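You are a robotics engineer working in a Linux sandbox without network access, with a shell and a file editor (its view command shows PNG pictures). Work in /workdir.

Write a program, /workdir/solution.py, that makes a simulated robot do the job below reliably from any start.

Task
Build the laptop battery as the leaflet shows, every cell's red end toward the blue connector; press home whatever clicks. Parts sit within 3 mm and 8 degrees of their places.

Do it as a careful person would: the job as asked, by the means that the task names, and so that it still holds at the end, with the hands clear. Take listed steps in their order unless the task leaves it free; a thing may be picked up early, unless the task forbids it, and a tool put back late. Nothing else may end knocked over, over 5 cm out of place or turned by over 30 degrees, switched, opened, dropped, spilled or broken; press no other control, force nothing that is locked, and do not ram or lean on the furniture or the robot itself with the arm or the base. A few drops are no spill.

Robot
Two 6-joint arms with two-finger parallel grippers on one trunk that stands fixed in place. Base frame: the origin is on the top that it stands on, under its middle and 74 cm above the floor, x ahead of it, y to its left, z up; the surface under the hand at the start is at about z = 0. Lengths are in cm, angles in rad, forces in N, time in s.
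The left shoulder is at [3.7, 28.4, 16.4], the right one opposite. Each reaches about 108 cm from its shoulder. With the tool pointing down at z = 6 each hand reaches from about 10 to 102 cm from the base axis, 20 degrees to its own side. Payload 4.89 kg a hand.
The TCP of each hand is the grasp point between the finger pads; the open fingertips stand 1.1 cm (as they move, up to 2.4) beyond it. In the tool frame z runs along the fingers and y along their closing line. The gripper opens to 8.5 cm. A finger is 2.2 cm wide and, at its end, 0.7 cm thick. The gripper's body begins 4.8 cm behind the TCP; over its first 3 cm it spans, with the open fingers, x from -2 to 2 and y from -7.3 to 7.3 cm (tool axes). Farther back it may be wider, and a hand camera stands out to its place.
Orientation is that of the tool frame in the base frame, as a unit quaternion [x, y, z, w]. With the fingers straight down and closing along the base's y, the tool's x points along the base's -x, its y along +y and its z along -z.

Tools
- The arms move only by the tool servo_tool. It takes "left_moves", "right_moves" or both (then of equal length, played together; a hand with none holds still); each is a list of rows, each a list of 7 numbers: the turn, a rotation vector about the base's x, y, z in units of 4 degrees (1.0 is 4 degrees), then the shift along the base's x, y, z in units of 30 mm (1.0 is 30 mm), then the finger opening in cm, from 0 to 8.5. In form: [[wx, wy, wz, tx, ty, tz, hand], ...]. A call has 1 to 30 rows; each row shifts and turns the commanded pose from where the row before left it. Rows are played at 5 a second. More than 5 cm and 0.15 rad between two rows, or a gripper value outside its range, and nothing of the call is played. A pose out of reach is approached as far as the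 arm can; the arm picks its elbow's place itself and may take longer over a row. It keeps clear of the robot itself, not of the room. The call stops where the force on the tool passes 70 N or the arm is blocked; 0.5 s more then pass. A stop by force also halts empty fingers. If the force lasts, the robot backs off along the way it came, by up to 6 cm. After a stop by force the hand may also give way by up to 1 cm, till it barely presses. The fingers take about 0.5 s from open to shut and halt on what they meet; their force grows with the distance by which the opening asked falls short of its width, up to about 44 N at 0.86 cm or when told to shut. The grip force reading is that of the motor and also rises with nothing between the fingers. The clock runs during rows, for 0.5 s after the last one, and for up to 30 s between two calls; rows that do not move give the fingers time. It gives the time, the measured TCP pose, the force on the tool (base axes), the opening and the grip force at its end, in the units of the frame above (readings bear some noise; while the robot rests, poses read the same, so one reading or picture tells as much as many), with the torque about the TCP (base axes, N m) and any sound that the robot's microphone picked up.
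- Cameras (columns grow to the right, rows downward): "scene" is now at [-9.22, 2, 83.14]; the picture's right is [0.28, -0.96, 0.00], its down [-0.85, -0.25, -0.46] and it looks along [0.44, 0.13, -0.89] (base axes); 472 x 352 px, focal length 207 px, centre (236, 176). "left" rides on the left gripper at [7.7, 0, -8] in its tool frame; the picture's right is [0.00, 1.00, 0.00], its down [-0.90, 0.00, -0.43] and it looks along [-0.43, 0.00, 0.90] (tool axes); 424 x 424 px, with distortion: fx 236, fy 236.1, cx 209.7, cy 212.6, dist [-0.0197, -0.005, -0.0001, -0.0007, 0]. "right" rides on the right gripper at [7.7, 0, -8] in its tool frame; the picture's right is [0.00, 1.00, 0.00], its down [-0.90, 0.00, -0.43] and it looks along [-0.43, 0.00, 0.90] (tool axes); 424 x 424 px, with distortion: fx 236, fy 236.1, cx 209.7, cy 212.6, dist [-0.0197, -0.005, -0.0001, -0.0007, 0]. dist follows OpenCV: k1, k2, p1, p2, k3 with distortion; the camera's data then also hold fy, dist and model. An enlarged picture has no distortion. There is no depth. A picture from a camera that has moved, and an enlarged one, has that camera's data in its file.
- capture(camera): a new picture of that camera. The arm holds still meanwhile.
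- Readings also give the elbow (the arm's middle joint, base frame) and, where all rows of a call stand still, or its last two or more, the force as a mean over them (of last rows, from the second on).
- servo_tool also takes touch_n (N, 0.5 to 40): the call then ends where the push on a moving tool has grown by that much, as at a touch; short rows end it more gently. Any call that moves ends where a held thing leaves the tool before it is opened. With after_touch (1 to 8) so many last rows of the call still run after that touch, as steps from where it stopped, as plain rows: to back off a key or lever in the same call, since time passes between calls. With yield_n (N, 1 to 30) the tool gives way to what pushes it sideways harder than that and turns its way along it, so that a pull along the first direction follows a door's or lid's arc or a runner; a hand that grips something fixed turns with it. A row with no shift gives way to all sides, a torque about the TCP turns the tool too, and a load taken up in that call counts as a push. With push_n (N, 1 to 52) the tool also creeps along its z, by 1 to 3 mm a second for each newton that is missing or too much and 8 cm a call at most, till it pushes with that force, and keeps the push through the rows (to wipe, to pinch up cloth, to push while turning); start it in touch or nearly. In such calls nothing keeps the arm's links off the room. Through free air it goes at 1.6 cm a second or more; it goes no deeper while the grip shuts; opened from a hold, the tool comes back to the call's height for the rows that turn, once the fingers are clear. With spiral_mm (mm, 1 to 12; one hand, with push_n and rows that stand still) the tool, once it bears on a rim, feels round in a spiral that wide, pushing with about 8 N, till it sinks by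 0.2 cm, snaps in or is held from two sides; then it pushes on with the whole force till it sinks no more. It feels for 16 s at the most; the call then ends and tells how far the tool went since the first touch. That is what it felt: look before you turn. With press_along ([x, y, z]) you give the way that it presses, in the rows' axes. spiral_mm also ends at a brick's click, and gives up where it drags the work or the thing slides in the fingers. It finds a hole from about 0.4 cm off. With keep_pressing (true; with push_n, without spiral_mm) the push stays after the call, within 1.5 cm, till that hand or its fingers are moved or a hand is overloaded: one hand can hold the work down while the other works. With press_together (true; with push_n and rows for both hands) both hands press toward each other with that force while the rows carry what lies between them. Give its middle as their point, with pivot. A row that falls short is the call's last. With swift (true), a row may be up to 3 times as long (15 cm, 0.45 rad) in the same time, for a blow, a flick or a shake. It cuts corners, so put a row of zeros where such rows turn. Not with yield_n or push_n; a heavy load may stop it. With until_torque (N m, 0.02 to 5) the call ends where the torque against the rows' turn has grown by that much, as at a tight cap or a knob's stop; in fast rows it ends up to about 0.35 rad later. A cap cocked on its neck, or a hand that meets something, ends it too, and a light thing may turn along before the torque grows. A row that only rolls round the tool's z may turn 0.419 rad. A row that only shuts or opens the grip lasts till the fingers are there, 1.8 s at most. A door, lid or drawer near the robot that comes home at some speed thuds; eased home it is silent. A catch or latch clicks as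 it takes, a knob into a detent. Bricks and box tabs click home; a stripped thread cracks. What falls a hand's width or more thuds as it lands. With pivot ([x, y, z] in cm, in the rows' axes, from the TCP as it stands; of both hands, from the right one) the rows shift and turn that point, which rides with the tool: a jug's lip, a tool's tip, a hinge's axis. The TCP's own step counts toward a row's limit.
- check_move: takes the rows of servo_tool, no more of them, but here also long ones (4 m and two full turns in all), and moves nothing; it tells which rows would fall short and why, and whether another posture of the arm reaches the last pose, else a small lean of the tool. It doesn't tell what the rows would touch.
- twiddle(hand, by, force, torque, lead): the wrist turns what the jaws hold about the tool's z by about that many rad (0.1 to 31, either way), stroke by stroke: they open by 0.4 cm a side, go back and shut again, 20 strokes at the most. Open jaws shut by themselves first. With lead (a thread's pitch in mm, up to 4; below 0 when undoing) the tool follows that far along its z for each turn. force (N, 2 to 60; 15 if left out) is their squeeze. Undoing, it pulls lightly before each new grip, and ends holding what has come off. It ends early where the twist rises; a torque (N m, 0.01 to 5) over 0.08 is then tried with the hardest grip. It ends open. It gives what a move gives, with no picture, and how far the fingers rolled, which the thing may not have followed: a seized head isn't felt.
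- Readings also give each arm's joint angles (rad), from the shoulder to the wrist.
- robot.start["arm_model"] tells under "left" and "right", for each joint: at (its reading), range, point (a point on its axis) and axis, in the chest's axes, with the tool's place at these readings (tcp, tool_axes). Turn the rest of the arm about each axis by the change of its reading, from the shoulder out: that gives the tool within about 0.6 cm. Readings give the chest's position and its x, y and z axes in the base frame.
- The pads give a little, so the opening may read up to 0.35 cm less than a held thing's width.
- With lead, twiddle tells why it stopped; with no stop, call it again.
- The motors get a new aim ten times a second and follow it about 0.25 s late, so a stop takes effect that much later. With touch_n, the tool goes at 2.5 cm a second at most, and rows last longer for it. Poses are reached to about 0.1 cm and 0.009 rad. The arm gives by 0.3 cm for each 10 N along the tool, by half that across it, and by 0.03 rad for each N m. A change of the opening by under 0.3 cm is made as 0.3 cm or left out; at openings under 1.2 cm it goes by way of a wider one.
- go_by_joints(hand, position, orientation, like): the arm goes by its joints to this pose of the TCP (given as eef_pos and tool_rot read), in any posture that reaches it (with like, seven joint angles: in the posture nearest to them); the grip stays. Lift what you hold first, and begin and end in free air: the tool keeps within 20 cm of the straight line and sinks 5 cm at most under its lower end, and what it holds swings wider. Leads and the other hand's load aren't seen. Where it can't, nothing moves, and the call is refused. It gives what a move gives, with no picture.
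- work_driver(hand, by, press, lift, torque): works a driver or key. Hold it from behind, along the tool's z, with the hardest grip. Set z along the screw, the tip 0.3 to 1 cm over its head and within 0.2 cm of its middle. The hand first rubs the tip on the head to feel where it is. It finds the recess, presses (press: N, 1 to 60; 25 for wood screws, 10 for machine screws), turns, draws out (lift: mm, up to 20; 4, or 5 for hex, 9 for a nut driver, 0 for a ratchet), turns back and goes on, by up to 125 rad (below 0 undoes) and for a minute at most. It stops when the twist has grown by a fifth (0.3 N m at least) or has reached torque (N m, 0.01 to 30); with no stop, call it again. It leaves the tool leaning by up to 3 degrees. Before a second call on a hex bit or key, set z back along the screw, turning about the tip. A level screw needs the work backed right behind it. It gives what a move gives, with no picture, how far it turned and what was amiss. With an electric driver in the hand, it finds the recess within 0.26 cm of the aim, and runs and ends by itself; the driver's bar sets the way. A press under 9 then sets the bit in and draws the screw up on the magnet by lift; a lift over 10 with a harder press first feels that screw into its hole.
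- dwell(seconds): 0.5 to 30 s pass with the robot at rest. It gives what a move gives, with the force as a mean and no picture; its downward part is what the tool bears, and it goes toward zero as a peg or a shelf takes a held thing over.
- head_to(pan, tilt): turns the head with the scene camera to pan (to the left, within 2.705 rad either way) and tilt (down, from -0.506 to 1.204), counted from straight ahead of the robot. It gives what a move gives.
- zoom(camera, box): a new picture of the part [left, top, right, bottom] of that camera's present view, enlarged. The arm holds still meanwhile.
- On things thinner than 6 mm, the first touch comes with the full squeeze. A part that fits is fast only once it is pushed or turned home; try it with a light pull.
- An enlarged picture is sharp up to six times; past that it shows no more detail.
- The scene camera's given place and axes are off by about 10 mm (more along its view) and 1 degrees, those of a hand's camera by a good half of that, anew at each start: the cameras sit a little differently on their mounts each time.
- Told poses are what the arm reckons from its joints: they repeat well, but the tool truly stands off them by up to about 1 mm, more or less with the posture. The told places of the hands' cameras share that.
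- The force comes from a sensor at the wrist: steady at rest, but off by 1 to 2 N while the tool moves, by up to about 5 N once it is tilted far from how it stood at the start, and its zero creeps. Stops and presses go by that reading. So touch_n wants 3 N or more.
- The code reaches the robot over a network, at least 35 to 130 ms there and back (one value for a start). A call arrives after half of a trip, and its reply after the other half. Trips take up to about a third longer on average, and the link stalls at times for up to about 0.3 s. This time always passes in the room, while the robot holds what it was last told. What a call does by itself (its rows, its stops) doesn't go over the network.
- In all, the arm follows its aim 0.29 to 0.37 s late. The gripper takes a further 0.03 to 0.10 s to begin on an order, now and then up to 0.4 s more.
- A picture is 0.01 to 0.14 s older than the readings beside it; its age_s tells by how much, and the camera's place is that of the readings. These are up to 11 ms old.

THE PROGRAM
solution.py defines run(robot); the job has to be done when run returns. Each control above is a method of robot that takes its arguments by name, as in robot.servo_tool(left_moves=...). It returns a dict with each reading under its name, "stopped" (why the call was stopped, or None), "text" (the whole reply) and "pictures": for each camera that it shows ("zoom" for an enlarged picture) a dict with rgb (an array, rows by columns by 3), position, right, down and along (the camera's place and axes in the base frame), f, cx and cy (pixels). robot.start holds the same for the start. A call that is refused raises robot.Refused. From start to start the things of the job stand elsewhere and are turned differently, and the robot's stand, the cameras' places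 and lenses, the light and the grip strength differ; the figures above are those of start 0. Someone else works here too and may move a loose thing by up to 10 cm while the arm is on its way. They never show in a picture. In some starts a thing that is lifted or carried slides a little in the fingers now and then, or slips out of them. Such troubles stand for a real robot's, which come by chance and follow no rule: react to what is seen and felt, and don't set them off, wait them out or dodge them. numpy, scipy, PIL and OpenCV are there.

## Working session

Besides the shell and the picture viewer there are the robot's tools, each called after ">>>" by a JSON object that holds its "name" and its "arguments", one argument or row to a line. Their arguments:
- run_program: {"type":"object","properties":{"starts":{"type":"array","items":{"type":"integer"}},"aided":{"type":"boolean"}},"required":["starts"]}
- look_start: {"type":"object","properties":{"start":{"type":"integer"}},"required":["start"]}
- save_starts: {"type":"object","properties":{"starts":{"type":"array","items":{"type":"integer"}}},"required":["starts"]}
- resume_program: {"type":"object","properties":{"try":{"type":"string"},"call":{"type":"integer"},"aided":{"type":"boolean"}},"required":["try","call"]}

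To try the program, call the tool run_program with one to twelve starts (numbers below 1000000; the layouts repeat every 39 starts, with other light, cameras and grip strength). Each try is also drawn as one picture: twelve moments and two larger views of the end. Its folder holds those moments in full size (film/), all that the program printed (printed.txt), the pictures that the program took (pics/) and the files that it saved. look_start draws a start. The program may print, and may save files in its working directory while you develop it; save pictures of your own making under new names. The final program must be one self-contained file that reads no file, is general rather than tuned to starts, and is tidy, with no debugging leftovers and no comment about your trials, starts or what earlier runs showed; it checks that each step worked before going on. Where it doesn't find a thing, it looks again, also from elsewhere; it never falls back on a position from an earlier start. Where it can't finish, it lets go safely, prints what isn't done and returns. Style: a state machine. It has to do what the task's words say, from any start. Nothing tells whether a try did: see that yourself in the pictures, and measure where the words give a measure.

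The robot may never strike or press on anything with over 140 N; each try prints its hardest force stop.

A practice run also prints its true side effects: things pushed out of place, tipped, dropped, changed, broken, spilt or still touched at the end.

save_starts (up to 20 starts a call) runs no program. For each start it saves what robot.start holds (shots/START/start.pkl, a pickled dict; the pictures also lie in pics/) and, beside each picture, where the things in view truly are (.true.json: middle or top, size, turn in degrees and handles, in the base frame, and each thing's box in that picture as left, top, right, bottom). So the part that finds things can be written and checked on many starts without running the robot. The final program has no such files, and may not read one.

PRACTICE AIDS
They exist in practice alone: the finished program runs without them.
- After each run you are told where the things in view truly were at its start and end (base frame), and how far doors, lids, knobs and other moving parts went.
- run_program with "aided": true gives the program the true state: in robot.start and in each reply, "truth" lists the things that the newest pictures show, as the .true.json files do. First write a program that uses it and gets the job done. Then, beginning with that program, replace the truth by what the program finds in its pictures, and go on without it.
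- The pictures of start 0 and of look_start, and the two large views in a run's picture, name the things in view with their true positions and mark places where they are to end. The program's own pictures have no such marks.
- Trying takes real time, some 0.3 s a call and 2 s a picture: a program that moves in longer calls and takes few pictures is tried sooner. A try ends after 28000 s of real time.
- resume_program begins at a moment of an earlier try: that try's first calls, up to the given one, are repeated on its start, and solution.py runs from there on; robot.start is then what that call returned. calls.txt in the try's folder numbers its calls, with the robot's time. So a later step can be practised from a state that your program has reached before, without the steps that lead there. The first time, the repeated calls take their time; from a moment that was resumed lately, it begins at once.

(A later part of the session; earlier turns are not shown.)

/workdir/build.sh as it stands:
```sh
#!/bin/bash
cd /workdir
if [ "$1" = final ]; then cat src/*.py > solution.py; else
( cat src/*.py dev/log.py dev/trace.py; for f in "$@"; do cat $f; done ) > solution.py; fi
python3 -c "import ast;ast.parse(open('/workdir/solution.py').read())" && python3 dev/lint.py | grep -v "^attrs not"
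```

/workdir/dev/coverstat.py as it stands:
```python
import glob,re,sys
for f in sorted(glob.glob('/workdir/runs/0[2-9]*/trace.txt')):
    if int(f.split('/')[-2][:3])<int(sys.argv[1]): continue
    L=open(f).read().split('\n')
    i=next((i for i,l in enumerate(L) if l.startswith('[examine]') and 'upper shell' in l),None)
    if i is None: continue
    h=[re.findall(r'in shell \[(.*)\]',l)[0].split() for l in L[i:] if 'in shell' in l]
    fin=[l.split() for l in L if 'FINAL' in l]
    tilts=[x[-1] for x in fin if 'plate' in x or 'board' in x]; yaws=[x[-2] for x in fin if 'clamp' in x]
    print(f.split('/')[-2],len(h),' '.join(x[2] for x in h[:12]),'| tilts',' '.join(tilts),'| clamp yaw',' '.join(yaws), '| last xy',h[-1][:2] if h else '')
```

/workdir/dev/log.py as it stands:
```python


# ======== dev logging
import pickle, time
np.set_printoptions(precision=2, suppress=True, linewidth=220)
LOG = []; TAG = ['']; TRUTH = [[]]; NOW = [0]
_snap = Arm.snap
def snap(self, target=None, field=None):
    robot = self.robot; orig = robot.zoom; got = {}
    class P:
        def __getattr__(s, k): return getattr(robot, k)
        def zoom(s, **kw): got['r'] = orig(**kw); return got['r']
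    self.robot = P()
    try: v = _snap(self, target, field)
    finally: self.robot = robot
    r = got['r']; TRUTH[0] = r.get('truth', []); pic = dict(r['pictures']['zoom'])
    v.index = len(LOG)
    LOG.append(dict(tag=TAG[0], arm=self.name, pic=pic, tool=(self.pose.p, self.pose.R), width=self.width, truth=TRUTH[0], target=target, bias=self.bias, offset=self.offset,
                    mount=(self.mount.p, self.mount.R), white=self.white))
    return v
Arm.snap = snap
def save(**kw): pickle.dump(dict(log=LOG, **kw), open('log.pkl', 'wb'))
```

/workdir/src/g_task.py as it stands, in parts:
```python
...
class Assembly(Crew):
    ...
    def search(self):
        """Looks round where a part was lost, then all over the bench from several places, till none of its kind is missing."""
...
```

```bash
cd /workdir; grep -v pushing runs/053_start180/trace.txt | head -80 | cut -c1-170
```

```text
[inspect] t=1465 call=2 
   shell v2 [35.12  5.65  1.04] y-89.89 d[-0.05  0.  ] 
   standing act plate v[4] #9 sup 0.76 [34.84 16.92  2.13] y-90.2 t0.4 R2[ 0.01 -0.    1.  ] T[34.8, 16.9, 2.1] y-90 t0
[inspect] t=1472 call=11 
   standing act plate v[5] #18 sup 0.22 [34.8  10.24  2.09] y-89.8 t3.1 R2[0.05 0.01 1.  ] T[34.3, 9.8, 2.5] y-91 t18
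[examine] t=1474 call=14 contact plate [-4.32 -0.25]
   recognise act plate v[6, 7, 8] #20 sup 0.67 [34.26  9.64  2.57] y-88.0 t11.4 R2[-0.   -0.2   0.98] T[34.3, 9.8, 2.5] y-91 t18
   take_in v6 {}
   plan right None 2.1s
   recognise act plate v[9, 10, 11] #22 sup 0.66 [34.28  9.59  2.58] y-87.7 t12.6 R2[-0.   -0.22  0.98] T[34.3, 9.8, 2.5] y-91 t18
   take_in v9 {}
   plan left None 2.1s
[clear_way] t=1501 call=36 
[shove] t=1501 call=36 
   feel (4,) free left [0.04 0.01 0.06] F [-0.5  0.3  0.4] w 0.0 
   feel (5,) free left [-0.07  0.04  0.02] F [-2.3  0.7  0.4] w 0.0 
[examine] t=1523 call=44 contact plate [-4.32 -0.25]
board moved [34.76  5.52  1.04] [35.21  5.52  1.04] -90.15972989608085
   shell v12 [35.15  5.63  1.04] y-89.92 d[-0.11 -0.06] 
   recognise act plate v[14, 15, 16] #25 sup 0.65 [34.91  9.99  2.21] y-90.7 t0.7 R2[0.01 0.01 1.  ] T[35.0, 10.0, 2.1] y-90 t0
   take_in v14 {}
[press] t=1538 call=61 
   heights [] snapped False
[check] t=1538 call=61 
   #26 act plate v[17] sup 0.96 [34.96 10.01  2.14] y-90.4 t0.0 d[-0.07  0.07  0.  ] w[-0.  -0.  -0.5] T[35.0, 10.0, 2.1] y-90 t0
[inspect] t=1546 call=66 
   standing act plate v[18] #35 sup 0.82 [34.92 10.04  2.18] y-90.6 t1.2 R2[-0.02 -0.    1.  ] T[35.0, 10.0, 2.1] y-90 t0
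[inspect] t=1548 call=69 
   standing act plate v[19] #44 sup 0.80 [34.92  3.03  2.18] y-90.1 t1.4 R2[-0.02  0.    1.  ] T[35.0, 3.0, 2.1] y-90 t0
[inspect] t=1550 call=72 
   standing act plate v[20] #53 sup 0.82 [34.89 -3.88  2.12] y-89.9 t2.0 R2[ 0.04 -0.    1.  ] T[34.9, -3.8, 2.1] y-90 t0
[examine] t=1552 call=75 upper shell [0. 0.]
   recognise per shell v[21, 22] #81 sup 0.85 [44.77  5.56  1.89] y-90.0 t0.0 R2[-0. -0.  1.] 
   take_in v21 {}
   plan right fit cost 0.0 open 7.00 roll 51 z[-0.  0. -1.] 1.0s
[pick] t=1556 call=82 
   #82 per shell v[23] sup 0.81 [44.81  5.55  1.88] y-90.0 t0.0 d[ 0.04 -0.01 -0.  ] w[-0. -0. -0.] 
   take w 5.59 (5.60) F [-0.1  0.   2.4]
[insert] t=1574 call=91 
   #108 per shell v[24] sup 0.86 [35.12  5.62  5.98] y-90.0 t0.1 d[-0.01  0.02  0.03] w[0.  0.1 0.1] 
   #109 per shell v[24] sup 0.88 [35.12  5.64  5.94] y-90.0 t0.0 d[-0.03  0.02  0.06] w[0.  0.  0.2] 
   feel (5,) free left [-0.02 -0.04  0.01] F [0.3 0.1 0.4] w 5.59  in shell [ 0.04 -0.02  2.01]
   feel (8,) touch left [-0.03 -0.    0.97] F [-0.1  1.3  2.3] w 5.59  in shell [ 0.03 -0.05  0.56]
   feel (8,) touch left [0.01 0.09 1.59] F [0.2 0.4 2.2] w 5.59  in shell [-0.1  -0.07  1.17]
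   feel (8,) touch left [-0.01  0.03  1.  ] F [0.  0.2 2.5] w 5.59  in shell [0.   0.06 0.59]
   feel (8,) touch left [-0.02 -0.1   0.7 ] F [ 0.3 -0.8  1. ] w 5.59  in shell [-0.02 -0.02  0.28]
[press] t=1618 call=119 
   feel (5,) touch left [-0.03  0.12  0.79] F [0.6 0.9 1.7] w 0.0 
   !! heard: snap t=1627.8 [35.16  5.78  6.04]
   push snaps 1 F [0.5 0.4 0.8] dz -0.05
   feel (5,) touch left [ 0.04 -0.01  0.66] F [0.  0.4 1.6] w 0.0 
   feel (5,) touch left [-0.03  0.    0.67] F [-0.1  0.2  1.5] w 0.0 
   feel (5,) touch left [ 0.03 -0.02  0.67] F [0.2 0.4 1.9] w 0.0 
   heights [-0.04 -0.03 -0.03] snapped True
[check] t=1649 call=139 
[leave] t=1649 call=139 
The battery is built.
```

```bash
cd /workdir; ./build.sh; rm -rf /tmp/src_v10; cp -r src /tmp/src_v10; df -h /workdir | tail -1; du -sh runs
```

```text
unused globals []
attrs never used []
lines 2592 longest 145
/dev/vda        252G   20G   63G  24% /
18G	runs
```

>>> {"name": "run_program", "arguments": {
  "starts": [201,202,203,204,205,206,207,208,209,210,211,212],
  "aided": true
}}

```text
start 201: the program ran to its end; ended at 1292 s after 968 calls; force stops 0; side effects: none; picture: runs/054_start201/film.png
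truly, at the start (base frame, cm): green battery cell middle [44.8, 40.9, 1.9], turned 38.0 degrees; green battery cell middle [44.2, 29.4, 1.9], turned -124.0 degrees; thermal fuse middle [47.8, -21.7, 1.4], turned -129.0 degrees; upper battery shell middle [44.5, 10.5, 1.8], turned -90.0 degrees; battery leaflet middle [61.3, 10.5, 13.3], turned -90.0 degrees; lower battery shell middle [34.8, 10.5, 2.2], turned -90.0 degrees; grey job board middle [35.3, 10.5, 1.0], turned -90.0 degrees
truly, at the end (base frame, cm): green battery cell middle [33.4, 11.4, 2.1], turned -90.0 degrees; green battery cell middle [35.6, 11.4, 2.1], turned -90.0 degrees; connector block middle [35.4, -0.3, 2.5], turned -90.0 degrees; upper battery shell middle [34.8, 10.6, 2.8], turned -90.0 degrees
real 1519 s | 16 seen, off: [] | 5 notes: The thermal fuse is not where it was expected. | The cell clamp is not where it was expected. | The shell's rim doesn't show; the next place is left to be felt for. | The battery is built.

start 202: the program ran to its end; ended at 1181 s after 912 calls; force stops 0; side effects: none; picture: runs/054_start202/film.png
truly, at the start (base frame, cm): green battery cell middle [47.8, 29.7, 1.9], turned 81.0 degrees; green battery cell middle [33.2, 23.7, 1.9], turned -90.0 degrees; green battery cell middle [42.2, 38.6, 1.9], turned -25.0 degrees; green battery cell middle [38.6, 23.7, 1.9], turned -90.0 degrees; cell clamp middle [36.5, -12.5, 2.0], turned -82.0 degrees; cell clamp middle [36.5, -17.7, 2.0], turned -100.0 degrees; connector block middle [41.1, -14.5, 1.6], turned 85.0 degrees; thermal fuse middle [47.5, -24.1, 1.4], turned -9.0 degrees; upper battery shell middle [44.5, 5.5, 1.8], turned -90.0 degrees; battery leaflet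 middle [61.5, 3.7, 13.3], turned -93.0 degrees; lower battery shell middle [34.8, 5.5, 2.2], turned -90.0 degrees; grey job board middle [35.3, 5.5, 1.0], turned -90.0 degrees
truly, at the end (base frame, cm): green battery cell middle [33.5, 13.3, 2.1], turned -90.0 degrees; green battery cell middle [35.7, 13.3, 2.1], turned -90.0 degrees; green battery cell middle [33.5, -0.5, 2.1], turned -90.0 degrees; green battery cell middle [35.7, 6.5, 2.1], turned -90.0 degrees; cell clamp middle [34.6, 11.3, 3.2], turned -90.0 degrees; cell clamp middle [34.6, 4.4, 3.2], turned -90.0 degrees; connector block middle [35.5, -5.4, 2.5], turned -90.0 degrees; upper battery shell middle [34.8, 5.5, 2.8], turned -90.0 degrees
real 1429 s | 16 seen, off: [] | 1 notes: The battery is built.

start 203: the program ran to its end; ended at 1139 s after 906 calls; force stops 0; side effects: none; picture: runs/054_start203/film.png
truly, at the start (base frame, cm): green battery cell middle [24.0, 38.9, 1.9], turned 45.0 degrees; green battery cell middle [41.5, 37.9, 1.9], turned -73.0 degrees; green battery cell middle [36.1, 43.9, 2.0], turned 117.0 degrees; green battery cell middle [33.2, 28.7, 1.9], turned -90.0 degrees; green battery cell middle [47.5, 37.8, 1.9], turned -55.0 degrees; green battery cell middle [44.0, 30.2, 1.9], turned 128.0 degrees; protection board middle [26.8, 10.5, 2.0], turned -90.0 degrees; cell clamp middle [36.5, -7.5, 2.0], turned -82.0 degrees; connector block middle [47.4, -10.1, 1.6], turned 37.0 degrees; thermal fuse middle [48.0, -21.8, 1.4], turned -49.0 degrees; upper battery shell middle [44.5, 10.5, 1.8], turned -90.0 degrees; battery leaflet middle [62.1, 8.4, 13.3], turned -89.0 degrees; lower battery shell middle [34.8, 10.5, 2.2],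 turned -90.0 degrees; grey job board middle [35.3, 10.5, 1.0], turned -90.0 degrees; orange cloth middle [33.8, -48.1, 1.7], its own corners [[31.4, -44.2, 0.1], [26.1, -51.9, 0.3], [36.8, -56.6, 0.1], [44.6, -39.0, 0.1]], 29% lying open
truly, at the end (base frame, cm): green battery cell middle [35.8, 11.5, 2.1], turned -90.0 degrees; green battery cell middle [33.5, 4.7, 2.1], turned -90.0 degrees; green battery cell middle [33.5, 18.3, 2.1], turned -90.0 degrees; green battery cell middle [35.8, 4.6, 2.1], turned -90.0 degrees; green battery cell middle [35.8, 18.3, 2.1], turned -90.0 degrees; cell clamp middle [34.7, 16.4, 3.2], turned -90.0 degrees; connector block middle [35.5, -0.3, 2.5], turned 90.0 degrees; upper battery shell middle [34.9, 10.6, 2.8], turned -90.0 degrees
real 1348 s | 16 seen, off: [] | 3 notes: insert: the part slipped out of the fingers | The thermal fuse is not where it was expected. | The battery is built.

start 204: the program ran to its end; ended at 1340 s after 1065 calls; force stops 0; side effects: none; picture: runs/054_start204/film.png
truly, at the start (base frame, cm): green battery cell middle [18.1, 38.1, 1.9], turned 44.0 degrees; green battery cell middle [18.6, 29.2, 1.9], turned -2.0 degrees; green battery cell middle [28.2, 33.5, 1.9], turned 90.0 degrees; green battery cell middle [28.2, 23.7, 1.9], turned -90.0 degrees; green battery cell middle [36.0, 45.5, 0.9], turned -1.0 degrees; green battery cell middle [38.5, 22.2, 1.9], turned -38.0 degrees; protection board middle [21.8, 5.5, 2.0], turned -90.0 degrees; connector block middle [42.3, -11.4, 1.6], turned 82.0 degrees; thermal fuse middle [51.2, -22.5, 0.4], turned -150.0 degrees; upper battery shell middle [39.5, 5.5, 1.8], turned -90.0 degrees; battery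 leaflet middle [57.4, 2.9, 13.3], turned -93.0 degrees; lower battery shell middle [29.8, 5.5, 2.2], turned -90.0 degrees; grey job board middle [30.3, 5.5, 1.0], turned -90.0 degrees
truly, at the end (base frame, cm): green battery cell middle [28.5, -0.3, 2.1], turned -90.0 degrees; green battery cell middle [30.7, 6.4, 2.1], turned -90.0 degrees; connector block middle [30.5, -5.3, 2.5], turned 90.0 degrees; upper battery shell middle [29.8, 5.6, 2.8], turned -90.0 degrees
real 1578 s | 16 seen, off: [] | 4 notes: pick: the part slipped out of the fingers | The cell clamp is not where it was expected. | The cell clamp is not where it was expected. | The battery is built.

start 205: the program ran to its end; ended at 1230 s after 951 calls; force stops 0; side effects: none; picture: runs/054_start205/film.png
truly, at the start (base frame, cm): green battery cell middle [42.6, 42.6, 1.9], turned -122.0 degrees; connector block middle [36.0, -8.3, 1.6], turned 85.0 degrees; thermal fuse middle [45.3, -17.5, 0.4], turned -139.0 degrees; upper battery shell middle [39.5, 10.5, 1.8], turned -90.0 degrees; battery leaflet middle [57.7, 1.2, 13.3], turned -90.0 degrees; lower battery shell middle [29.8, 10.5, 2.2], turned -90.0 degrees; grey job board middle [30.3, 10.5, 1.0], turned -90.0 degrees
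truly, at the end (base frame, cm): green battery cell middle [28.5, 11.5, 2.1], turned -90.0 degrees; connector block middle [30.5, -0.3, 2.5], turned 90.0 degrees; upper battery shell middle [29.9, 10.6, 2.8], turned -90.0 degrees
real 1428 s | 16 seen, off: [] | 1 notes: The battery is built.

start 206: the program ran to its end; ended at 1325 s after 988 calls; force stops 0; side effects: none; picture: runs/054_start206/film.png
truly, at the start (base frame, cm): green battery cell middle [42.7, 38.3, 1.9], turned 94.0 degrees; green battery cell middle [40.4, 28.4, 1.9], turned -164.0 degrees; connector block middle [41.1, -9.0, 1.6], turned 83.0 degrees; thermal fuse middle [39.9, -20.3, 1.4], turned 126.0 degrees; upper battery shell middle [39.5, 10.5, 1.8], turned -90.0 degrees; battery leaflet middle [57.5, 4.3, 13.3], turned -88.0 degrees; lower battery shell middle [29.8, 10.5, 2.2], turned -90.0 degrees; grey job board middle [30.3, 10.5, 1.0], turned -90.0 degrees; orange cloth middle [28.8, -48.1, 1.7], its own corners [[26.4, -44.2, 0.1], [21.1, -51.9, 0.3], [31.8, -56.6, 0.1], [39.6, -39.0, 0.1]], 29% lying open
truly, at the end (base frame, cm): green battery cell middle [28.6, 11.5, 2.1], turned -90.0 degrees; green battery cell middle [30.7, 11.5, 2.1], turned -90.0 degrees; connector block middle [30.5, -0.3, 2.5], turned -90.0 degrees; upper battery shell middle [29.9, 10.6, 2.8], turned -90.0 degrees
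real 1551 s | 16 seen, off: [] | 1 notes: The battery is built.

start 207: the program ran to its end; ended at 1277 s after 957 calls; force stops 0; side effects: none; picture: runs/054_start207/film.png
truly, at the start (base frame, cm): green battery cell middle [38.5, 31.5, 2.0], turned 109.0 degrees; green battery cell middle [47.4, 42.3, 1.9], turned -33.0 degrees; green battery cell middle [44.2, 28.5, 1.9], turned 96.0 degrees; connector block middle [48.2, -7.0, 1.6], turned -33.0 degrees; thermal fuse middle [41.6, -26.7, 0.4], turned -171.0 degrees; upper battery shell middle [46.0, 10.7, 1.8], turned 93.0 degrees; battery leaflet middle [62.0, 12.4, 13.3], turned -87.0 degrees; lower battery shell middle [34.8, 10.5, 2.2], turned -90.0 degrees; grey job board middle [35.3, 10.5, 1.0], turned -90.0 degrees
truly, at the end (base frame, cm): green battery cell middle [35.8, 4.6, 2.1], turned -90.0 degrees; green battery cell middle [33.6, 11.5, 2.1], turned -90.0 degrees; green battery cell middle [35.8, 18.3, 2.1], turned -90.0 degrees; connector block middle [35.5, -0.3, 2.5], turned -90.0 degrees; upper battery shell middle [34.9, 10.6, 2.8], turned -90.0 degrees
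real 1526 s | 16 seen, off: [] | 1 notes: The battery is built.

start 208: the program ran to its end; ended at 1265 s after 973 calls; force stops 0; side effects: none; picture: runs/054_start208/film.png
truly, at the start (base frame, cm): green battery cell middle [17.7, 28.7, 1.9], turned -30.0 degrees; green battery cell middle [40.4, 40.0, 1.9], turned 168.0 degrees; green battery cell middle [31.6, 32.1, 1.9], turned 78.0 degrees; green battery cell middle [28.4, 41.0, 2.1], turned 144.0 degrees; green battery cell middle [37.1, 30.7, 1.9], turned 126.0 degrees; protection board middle [21.8, 10.5, 2.0], turned -90.0 degrees; cell clamp middle [31.5, -7.5, 2.0], turned -82.0 degrees; cell clamp middle [31.5, -12.7, 2.0], turned -100.0 degrees; cell clamp middle [31.5, -17.9, 2.0], turned -86.0 degrees; connector block middle [41.3, -4.9, 1.6], turned 98.0 degrees; thermal fuse middle [41.1, -20.0, 1.4], turned -3.0 degrees; upper battery shell middle [39.5, 10.5, 1.8], turned -90.0 degrees; battery leaflet middle [57.4, 8.7, 13.3], turned -89.0 degrees; lower battery shell middle [29.8, 10.5, 2.2], turned -90.0 degrees; grey job board middle [30.3, 10.5, 1.0], turned -90.0 degrees
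truly, at the end (base frame, cm): green battery cell middle [28.4, 11.5, 2.1], turned -90.0 degrees; green battery cell middle [30.6, 18.4, 2.1], turned -90.0 degrees; connector block middle [30.4, -0.3, 2.5], turned -90.0 degrees; upper battery shell middle [29.8, 10.6, 2.8], turned -90.0 degrees
real 1506 s | 16 seen, off: [] | 2 notes: The cell is not where it was expected. | The battery is built.

start 209: the program ran to its end; ended at 1223 s after 941 calls; force stops 0; side effects: none; picture: runs/054_start209/film.png
truly, at the start (base frame, cm): green battery cell middle [33.3, 52.2, 1.9], turned 14.0 degrees; green battery cell middle [46.4, 42.8, 1.9], turned 108.0 degrees; green battery cell middle [42.5, 63.9, 0.9], turned -178.0 degrees; green battery cell middle [38.6, 38.7, 1.9], turned -90.0 degrees; cell clamp middle [36.5, -2.7, 2.0], turned -100.0 degrees; cell clamp middle [36.5, -7.9, 2.0], turned -86.0 degrees; connector block middle [44.4, 2.6, 1.6], turned 37.0 degrees; thermal fuse middle [48.2, -6.7, 1.4], turned 103.0 degrees; upper battery shell middle [44.5, 20.5, 1.8], turned -90.0 degrees; battery leaflet middle [62.1, 17.9, 13.3], turned -91.0 degrees; lower battery shell middle [34.8, 20.5, 2.2], turned -90.0 degrees; grey job board middle [35.3, 20.5, 1.0], turned -90.0 degrees
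truly, at the end (base frame, cm): green battery cell middle [33.5, 28.3, 2.1], turned -90.0 degrees; green battery cell middle [35.8, 14.6, 2.1], turned -90.0 degrees; green battery cell middle [33.5, 14.6, 2.1], turned -90.0 degrees; green battery cell middle [35.7, 21.4, 2.1], turned -90.0 degrees; connector block middle [35.5, 9.7, 2.5], turned -90.0 degrees; upper battery shell middle [34.9, 20.6, 2.8], turned -90.0 degrees
real 1398 s | 16 seen, off: [] | 1 notes: The battery is built.

start 210: the program ran to its end; ended at 1238 s after 959 calls; force stops 0; side effects: none; picture: runs/054_start210/film.png
truly, at the start (base frame, cm): green battery cell middle [48.4, 45.2, 1.9], turned -80.0 degrees; green battery cell middle [41.1, 46.4, 2.1], turned -162.0 degrees; green battery cell middle [46.4, 31.1, 1.9], turned 4.0 degrees; cell clamp middle [36.5, -2.5, 2.0], turned -82.0 degrees; cell clamp middle [36.5, -7.7, 2.0], turned -100.0 degrees; cell clamp middle [36.5, -12.9, 2.0], turned -86.0 degrees; connector block middle [41.5, -6.4, 1.6], turned 38.0 degrees; thermal fuse middle [53.4, -11.0, 0.4], turned -35.0 degrees; upper battery shell middle [44.5, 15.5, 1.8], turned -90.0 degrees; battery leaflet middle [61.3, 15.5, 13.3], turned -90.0 degrees; lower battery shell middle [34.8, 15.5, 2.2], turned -90.0 degrees; grey job board middle [35.3, 15.5, 1.0], turned -90.0 degrees
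truly, at the end (base frame, cm): green battery cell middle [33.5, 16.5, 2.1], turned -90.0 degrees; green battery cell middle [33.5, 23.4, 2.1], turned -90.0 degrees; green battery cell middle [35.7, 16.4, 2.1], turned -90.0 degrees; connector block middle [35.5, 4.7, 2.5], turned -90.0 degrees; upper battery shell middle [34.9, 15.6, 2.8], turned -90.0 degrees
real 1458 s | 16 seen, off: [] | 2 notes: The cell clamp is not where it was expected. | The battery is built.

start 211: the program ran to its end; ended at 1269 s after 932 calls; force stops 0; side effects: none; picture: runs/054_start211/film.png
truly, at the start (base frame, cm): green battery cell middle [51.9, 28.5, 0.9], turned -91.0 degrees; green battery cell middle [41.0, 39.6, 1.9], turned -91.0 degrees; green battery cell middle [42.9, 31.7, 1.9], turned -13.0 degrees; cell clamp middle [36.5, -7.5, 2.0], turned -82.0 degrees; cell clamp middle [36.5, -12.7, 2.0], turned -100.0 degrees; cell clamp middle [36.5, -17.9, 2.0], turned -86.0 degrees; connector block middle [45.7, -6.4, 1.6], turned 107.0 degrees; thermal fuse middle [45.8, -20.8, 1.4], turned -131.0 degrees; upper battery shell middle [44.5, 10.5, 1.8], turned -90.0 degrees; battery leaflet middle [62.4, 9.9, 13.3], turned -91.0 degrees; orange cloth middle [33.8, -48.1, 1.7], its own corners [[31.4, -44.2, 0.1], [26.1, -51.9, 0.3], [36.8, -56.6, 0.1], [44.6, -39.0, 0.1]], 29% lying open; lower battery shell middle [34.8, 10.5, 2.2], turned -90.0 degrees; grey job board middle [35.3, 10.5, 1.0], turned -90.0 degrees
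truly, at the end (base frame, cm): green battery cell middle [35.8, 4.6, 2.1], turned -90.0 degrees; green battery cell middle [33.5, 11.4, 2.1], turned -90.0 degrees; green battery cell middle [35.7, 18.4, 2.1], turned -90.0 degrees; connector block middle [35.5, -0.3, 2.5], turned 90.0 degrees; upper battery shell middle [34.9, 10.6, 2.8], turned -90.0 degrees
real 1462 s | 16 seen, off: [] | 2 notes: The thermal fuse is not where it was expected. | The battery is built.

start 212: the program ran to its end; ended at 1415 s after 1100 calls; force stops 0; side effects: none; picture: runs/054_start212/film.png
truly, at the start (base frame, cm): green battery cell middle [42.9, 32.1, 1.9], turned -1.0 degrees; green battery cell middle [40.7, 26.4, 1.9], turned 132.0 degrees; cell clamp middle [31.5, -12.5, 2.0], turned -82.0 degrees; cell clamp middle [31.5, -17.7, 2.0], turned -100.0 degrees; cell clamp middle [31.5, -22.9, 2.0], turned -86.0 degrees; connector block middle [44.8, 7.1, 1.1], turned 1.0 degrees; thermal fuse middle [49.7, -23.5, 0.4], turned 98.0 degrees; upper battery shell middle [39.5, 5.5, 1.8], turned -90.0 degrees; battery leaflet middle [57.3, 2.0, 13.3], turned -90.0 degrees; lower battery shell middle [29.8, 5.5, 2.2], turned -90.0 degrees; grey job board middle [30.3, 5.5, 1.0], turned -90.0 degrees
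truly, at the end (base frame, cm): green battery cell middle [28.4, 13.4, 2.1], turned -90.0 degrees; green battery cell middle [30.7, 6.4, 2.1], turned -90.0 degrees; connector block middle [30.3, -5.3, 2.5], turned -90.0 degrees; upper battery shell middle [29.8, 5.6, 2.8], turned -90.0 degrees
real 1780 s | 16 seen, off: [] | 5 notes: The cell is not where it was expected. | insert: the part slipped out of the fingers | insert: the part slipped out of the fingers | The battery is built.
```

```bash
cd /workdir; grep -n -B8 -A14 "rim doesn't show" runs/054_start201/trace.txt | cut -c1-170; for s in 201 202 203 204 205 206 207 208 209 210 211 212; do echo "== $s: $(grep -v "^\[\|^   " runs/054_start$s/trace.txt | uniq -c | cut -c5-90 | tr '\n' '|')"; done; python3 dev/coverstat.py 54 | cut -c1-110; grep -c "feel (5,) touch.*in shell" runs/054_*/trace.txt
```

```text
407-[pick] t=1192 call=901 
408-   #622 per shell v[174] sup 0.79 [44.55 10.55  1.91] y-90.0 t0.0 d[-0.    0.03 -0.  ] w[-0.  -0.   0.1] 
409-   take w 5.60 (5.60) F [-1.  -4.3  4.9]
410-[insert] t=1207 call=908 
411-   board not seen
412-   shell v175 None [34.8, 10.6, 2.2]
413-   board not seen
414-   shell v177 None [34.8, 10.6, 2.2]
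415:The shell's rim doesn't show; the next place is left to be felt for.
416-   #650 per shell v[179] sup 0.86 [34.95 10.68  6.13] y-90.0 t0.2 d[-0.01  0.01  0.03] w[0.  0.5 0. ] T[34.9, 10.6, 6.1] y-90 t0
417-   #651 per shell v[179] sup 0.88 [34.95 10.69  6.11] y-90.0 t0.2 d[-0.02  0.01  0.06] w[0.  0.4 0. ] T[34.9, 10.6, 6.1] y-90 t0
418-   HOLD per shell truth-expected (tool axes) [0.05 0.05 0.01] tilt 0; taken [-0.02 -0.01 -0.06]
419-   feel (5,) free left [0.1  0.05 0.12] F [-0.1 -1.3  1. ] w 5.6  in shell [-0.06  0.09  2.12]
420-   feel (8,) touch left [0.1  0.07 1.48] F [ 0.  -1.4  2.6] w 5.6  in shell [-0.08  0.1   1.06]
421-   feel (8,) touch left [0.07 0.07 0.58] F [-0.5 -2.5  2.1] w 5.6  in shell [-0.07 -0.01  0.16]
422-[press] t=1255 call=945 
423-   feel (5,) touch left [0.01 0.03 0.83] F [-0.6 -0.5  2.5] w 0.0 
424-      pushing F [-2.8 -1.3 28.3] pose [34.91 10.65  6.19] aim [34.77 10.52  5.01]
425-   !! heard: snap t=1266.3 [34.9  10.65  6.09]
426-      pushing F [-2.6 -2.5 30.7] pose [34.9  10.65  6.09] aim [34.71 10.5   4.76]
427-   push snaps 1 F [-0.9 -1.   0.8] dz -0.01
428-   feel (5,) touch left [-0.02  0.01  0.73] F [-0.5 -1.6  1.6] w 0.0 
429-   feel (5,) touch left [ 0.   -0.02  0.71] F [-0.5 -2.1  1.9] w 0.0 
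== 201:   1 pick: the thermal fuse seems to have moved|  1 The thermal fuse is not where it was expected.|  1 The cell clamp is not where it was expected.|  1 The shell's rim doesn't show; the next place is left to be felt for.|  1 The battery is built.|
== 202:   1 The battery is built.|
== 203:   1 insert: the part slipped out of the fingers|  1 The thermal fuse is not where it was expected.|  1 The battery is built.|
== 204:   1 pick: the part slipped out of the fingers|  2 The cell clamp is not where it was expected.|  1 The battery is built.|
== 205:   1 The battery is built.|
== 206:   1 The battery is built.|
== 207:   1 The battery is built.|
== 208:   1 The cell is not where it was expected.|  1 The battery is built.|
== 209:   1 The battery is built.|
== 210:   1 The cell clamp is not where it was expected.|  1 The battery is built.|
== 211:   1 The thermal fuse is not where it was expected.|  1 The battery is built.|
== 212:   1 pick: the cell seems to have moved|  1 The cell is not where it was expected.|  2 insert: the part slipped out of the fingers|  1 The battery is built.|
054_start201 3 2.12 1.06 0.16 | tilts 0 0 0 0 0 | clamp yaw 0.0 0.0 0.0 | last xy ['-0.07', '-0.01']
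054_start202 6 1.98 0.66 1.09 0.96 0.75 0.1 | tilts 0 0 0 0 0 | clamp yaw 0.0 0.0 0.0 | last xy ['0.11', '-0.'
054_start203 5 2. 0.74 1.13 0.67 0.17 | tilts 0 0 0 0 0 | clamp yaw 0.0 0.0 0.0 | last xy ['-0.08', '-0.02']
054_start204 3 2.06 0.72 0.2 | tilts 0 0 0 0 0 | clamp yaw 0.0 0.0 0.0 | last xy ['0.03', '0.03']
054_start205 2 1.94 0.17 | tilts 0 0 0 0 0 | clamp yaw 0.0 0.0 0.0 | last xy ['-0.05', '0.03']
054_start206 2 2.07 0.1 | tilts 0 0 0 0 0 | clamp yaw 0.0 0.0 0.0 | last xy ['-0.02', '0.05']
054_start207 2 2.08 0.1 | tilts 0 0 0 0 0 | clamp yaw 0.0 0.0 0.0 | last xy ['-0.05', '-0.01']
054_start208 4 2.03 1.01 1.09 0.17 | tilts 0 0 0 0 0 | clamp yaw 0.0 0.0 0.0 | last xy ['-0.03', '0.07']
054_start209 2 2.02 0.15 | tilts 0 0 0 0 0 | clamp yaw 0.0 1.0 0.0 | last xy ['-0.07', '0.01']
054_start210 3 1.96 0.98 0.19 | tilts 0 0 0 0 0 | clamp yaw 0.0 0.0 0.0 | last xy ['-0.02', '-0.05']
054_start211 3 2.01 0.86 0.07 | tilts 0 0 0 0 0 | clamp yaw 0.0 0.0 0.0 | last xy ['-0.02', '-0.04']
054_start212 14 2. 0.94 1.03 0.94 0.9 0.93 0.7 1.06 0.74 1.03 0.87 1.03 | tilts 0 1 0 0 0 | clamp yaw 0.0 0.0 
runs/054_start201/trace.txt:0
runs/054_start202/trace.txt:0
runs/054_start203/trace.txt:0
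runs/054_start204/trace.txt:0
runs/054_start205/trace.txt:0
runs/054_start206/trace.txt:0
runs/054_start207/trace.txt:0
runs/054_start208/trace.txt:0
runs/054_start209/trace.txt:0
runs/054_start210/trace.txt:0
runs/054_start211/trace.txt:0
runs/054_start212/trace.txt:0
```

```bash
cd /workdir; sed -n 40,175p src/d_shell.py; grep -h FINAL runs/054_*/trace.txt | python3 -c "
import sys,re,numpy as np,collections
R=collections.defaultdict(list)
for l in sys.stdin:
    i=int(l.split()[1]); name=re.search(r'FINAL \d+ (.*?) \[',l).group(1); p=[float(x) for x in re.search(r'\[(.*?)\]',l).group(1).split()]; y,t=l.split(']')[1].split()
    R[name].append([np.linalg.norm(p),abs(float(y)),float(t)])
for k,v in R.items(): print(k,len(v),np.max(v,axis=0))
"
```

```text
    redness = np.maximum(view.rgb[..., 0] - view.rgb[..., 1] - 0.04, 0)
    rows, columns = np.indices(redness.shape)
    found = {}
    for index, cross in enumerate(spots):
        mark = marks[np.argmin(np.linalg.norm(marks - cross, axis=1))]
        pixel, radius = view.project(mark), 0.6 * view.scale(mark)
        if np.linalg.norm(mark - cross) < 0.4 and view.inside(pixel, radius):
            weights = redness * (np.hypot(columns - pixel[0], rows - pixel[1]) < radius)
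            weights = np.minimum(weights, 0.6 * weights.max())
            pixel = vec((weights * columns).sum(), (weights * rows).sum()) / weights.sum()
            arms = view.at_height(pixel, mark[2]) + 0.26 * np.array([best.R[:, 0], -best.R[:, 0], best.R[:, 1], -best.R[:, 1]])
            if view.sample(weights, view.project(arms)).min() > 0.6 * weights.max():
                found[index] = pixel
    return best, found


def solve_mount(arm, sightings, shell):
    """Finds how the camera really sits on the hand, and the shell's pose, from the crosses in several views."""
    def unpack(q):
        return (Pose(q[:3], Rotation.from_rotvec(q[3:6]).as_matrix()),
                Pose(shell.p + q[6:9], turn(UP, q[9]) @ shell.R))

    def misses(q):
        arm.mount, pose = unpack(q)
        seen = [(view.project(pose(CROSSES[i])) - pixel) / view.scale(pose(CROSSES[i]))
                for view, crosses in sightings for i, pixel in crosses.items()]
        return np.concatenate([np.ravel(seen), 0.02 * q[:3], 1.2 * q[3:6]])

    result = least_squares(misses, np.zeros(10), loss="soft_l1", f_scale=0.03, x_scale="jac")
    error = np.sqrt(np.mean(misses(result.x)[:-6] ** 2))
    return unpack(result.x)[1], error


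def find_board(views, board):
    """The job board's pose from the white brackets round the shell, in a view from above each end; None if they don't show."""
    shifts, middles = np.array([(u, v, 0) for u, v in product(np.arange(-25, 26) / 10, repeat=2)]), []
    for end, view in zip((-1, 1), sorted(views, key=lambda view: board.local(view.camera.p)[0])):
        contrasts = []
        for side, (tip, outward) in product((-1, 1), (((10.9, 3.35, 0.5), Y), ((12.65, 1.6, 0.5), X))):
            bar = np.linspace(tip, (12.65, 3.35, 0.5), 8)
            inner, outer = (view.project(board((bar + out * outward) * (end, side, 1) + shifts[:, None])) for out in (0, 0.45))
            contrasts.append(np.mean(np.log((view.sample(view.grey, inner) + 0.02) / (view.sample(view.grey, outer) + 0.02)), axis=1))
        merits = np.min(contrasts, axis=0)
        if merits.max() < 0.12:
            return None
        middles.append(12 * end * X + shifts[merits > 0.85 * merits.max()].mean(axis=0))
    return board @ flat_pose(np.mean(middles, axis=0), bearing(middles[1] - middles[0]))


RIM_SHIFTS = np.arange(-70, 71) / 100


def rim_merits(view, shell, ends, outward):
    """How well a stretch of the shell's rim shows at each of RIM_SHIFTS along outward: as two steps up, and then no more."""
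    margin = round(100 * WALL)
    across = np.arange(-70 - margin, 71 + margin) / 100
    pixels = view.project(shell(np.linspace(*ends, 40)[:, None] + across[:, None] * outward))
    shown = np.all(view.inside(pixels) & (view.sample(view.blind, pixels) < 0.5) | (np.abs(across) > 0.3), axis=1)
    if shown.sum() < 10:
        return np.zeros(len(RIM_SHIFTS))
    shades = np.log(view.sample(view.grey, pixels[shown]) + 0.02)
    steps = np.clip(gaussian_filter1d(np.median(shades, axis=0), 2, order=1) * 100, -4, 4)
    inner, outer, beyond = steps[:-2 * margin], steps[margin:-margin], steps[2 * margin:]
    return np.maximum(0, np.sqrt(np.maximum(inner, 0) * np.maximum(outer, 0)) - np.abs(beyond))


def measure_shell(views, shell):
    """The shell's pose from its rim in a view from above each of its ends; None if too little of the rim shows."""
    length, width, top = SHELL_SIZE * (0.5, 0.5, 1)
    views = sorted(views, key=lambda view: shell.local(view.camera.p)[0])
    for _ in range(2):
        pairs = [[rim_merits(view, shell, [(end * length, v, top) for v in (-1, 1)], end * X) for end, view in zip((-1, 1), views)]]
        pairs += [[rim_merits(view, shell, [(end * u, side * width, top) for u in (6.5, 10)], side * Y) for side in (-1, 1)]
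                  for end, view in zip((-1, 1), views)]
        merits = [gaussian_filter1d(low[::-1] + high, 3) * (1 - RIM_SHIFTS ** 2) for low, high in pairs]
        if min(merit.max() for merit in merits) < 0.3:
            return None
        along, left, right = (RIM_SHIFTS[np.argmax(merit)] for merit in merits)
        shell = shell @ flat_pose((along, (left + right) / 2, 0), np.degrees((right - left) / 16.5))
    return shell


LEAFLET_SIZE, LEAFLET_PANEL, LEAFLET_LEAN = vec(42, 31, 0.6), 8.05, 60


def leaflet_pose(foot, yaw, lean=LEAFLET_LEAN):
    """The leaflet's frame: the origin in the middle of its lower edge, x along that edge, y up the sheet."""
    return Pose(foot, turn(UP, yaw) @ turn(X, lean))


def find_leaflet(view_a, view_b, guess):
    """The leaflet's pose, from the print on it as seen from two places; None if too little of it shows."""
    per_cm = 6
    xs, ys = np.meshgrid(np.arange(-34, 34, 1 / per_cm), np.arange(-3, 30, 1 / per_cm))
    sheet = guess(np.dstack([xs, ys, 0 * xs]))
    images, usable = [], np.ones(xs.shape, bool)
    for view in (view_a, view_b):
        pixels = view.project(sheet)
        usable &= view.inside(pixels, 6) & (view.sample(cv2.dilate(view.blind, np.ones((15, 15))), pixels) < 0.5)
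        grey = view.sample(view.grey, pixels)
        images.append(np.clip(128 + 200 * (grey / (cv2.GaussianBlur(grey, (0, 0), 12) + 0.02) - 1), 0, 255).astype(np.uint8))
    first = cv2.goodFeaturesToTrack(images[0], 500, 0.003, 3, mask=usable.astype(np.uint8))
    if first is None:
        return None
    second = cv2.calcOpticalFlowPyrLK(images[0], images[1], first, None, winSize=(15, 15), maxLevel=2)[0]
    pixels = [view.project(guess(np.column_stack([spots[:, 0] / per_cm + (-34, -3), np.zeros(len(spots))])))
              for view, spots in ((view_a, first), (view_b, second))]
    points, gaps = triangulate(view_a, pixels[0], view_b, pixels[1])
    points = points[(gaps < 0.2) & (points[:, 2] > guess.p[2] + 1.5) & (np.abs(guess.local(points)[:, 2]) < 8)]
    if len(points) < 30:
        return None
    local = guess.local(points)
    terms = np.column_stack([np.ones(len(local)), local[:, 0], local[:, 1]])
    plane = vec(np.median(local[:, 2]), 0, 0)
    for softness in (1.0, 0.3, 0.1):
        plane = least_squares(lambda q: terms @ q - local[:, 2], plane, loss="cauchy", f_scale=softness).x
    on = points[np.abs(terms @ plane - local[:, 2]) < 0.3]
    if len(on) < 30:
        return None
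    normal = guess.R @ unit(vec(-plane[1], -plane[2], 1))
    rotation = axes(np.cross(UP, normal), normal)
    middle = on.mean(axis=0)
    return centre_leaflet((view_a, view_b), Pose(middle + rotation[:, 1] * (guess.p[2] - middle[2]) / rotation[2, 1], rotation))


def centre_leaflet(views, leaflet):
    """The pose slid along the sheet till the lines ruled round its five panels fit; None if they don't all show."""
    xs, ys = np.meshgrid(np.arange(-450, 451) / 10, np.arange(1.5, 14, 0.25))
    grooves = []
    for view in views:
        pixels = view.project(leaflet(np.dstack([xs, ys, 0 * xs])))
        shown = view.inside(pixels, 4) & (view.sample(cv2.dilate(view.blind, np.ones((9, 9))), pixels) < 0.5)
        grooves.append(np.ma.masked_array(gaussian_filter1d(np.log(view.sample(view.grey, pixels) + 0.02), 2.5, order=2), ~shown))
    shifts, lines = np.arange(-240, 241) / 10, 1000 * np.ma.median(np.ma.vstack(grooves), axis=0).filled(0)
    faintest = np.interp(shifts[:, None] + LEAFLET_PANEL * np.arange(-2.5, 3), xs[0], lines).min(axis=1)
    return leaflet.shifted(leaflet.R[:, 0] * shifts[np.argmax(faintest)]) if faintest.max() > 0.8 else None
contact plate 48 [0.15297059 2.         1.        ]
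cell 72 [1.7e-01 0.0e+00 1.8e+02]
thermal fuse 12 [0.09219544 0.         0.        ]
connector 12 [0.0728011 0.        0.       ]
protection board 12 [0.1396424 0.        0.       ]
cell clamp 36 [0.09110434 1.         0.        ]
```

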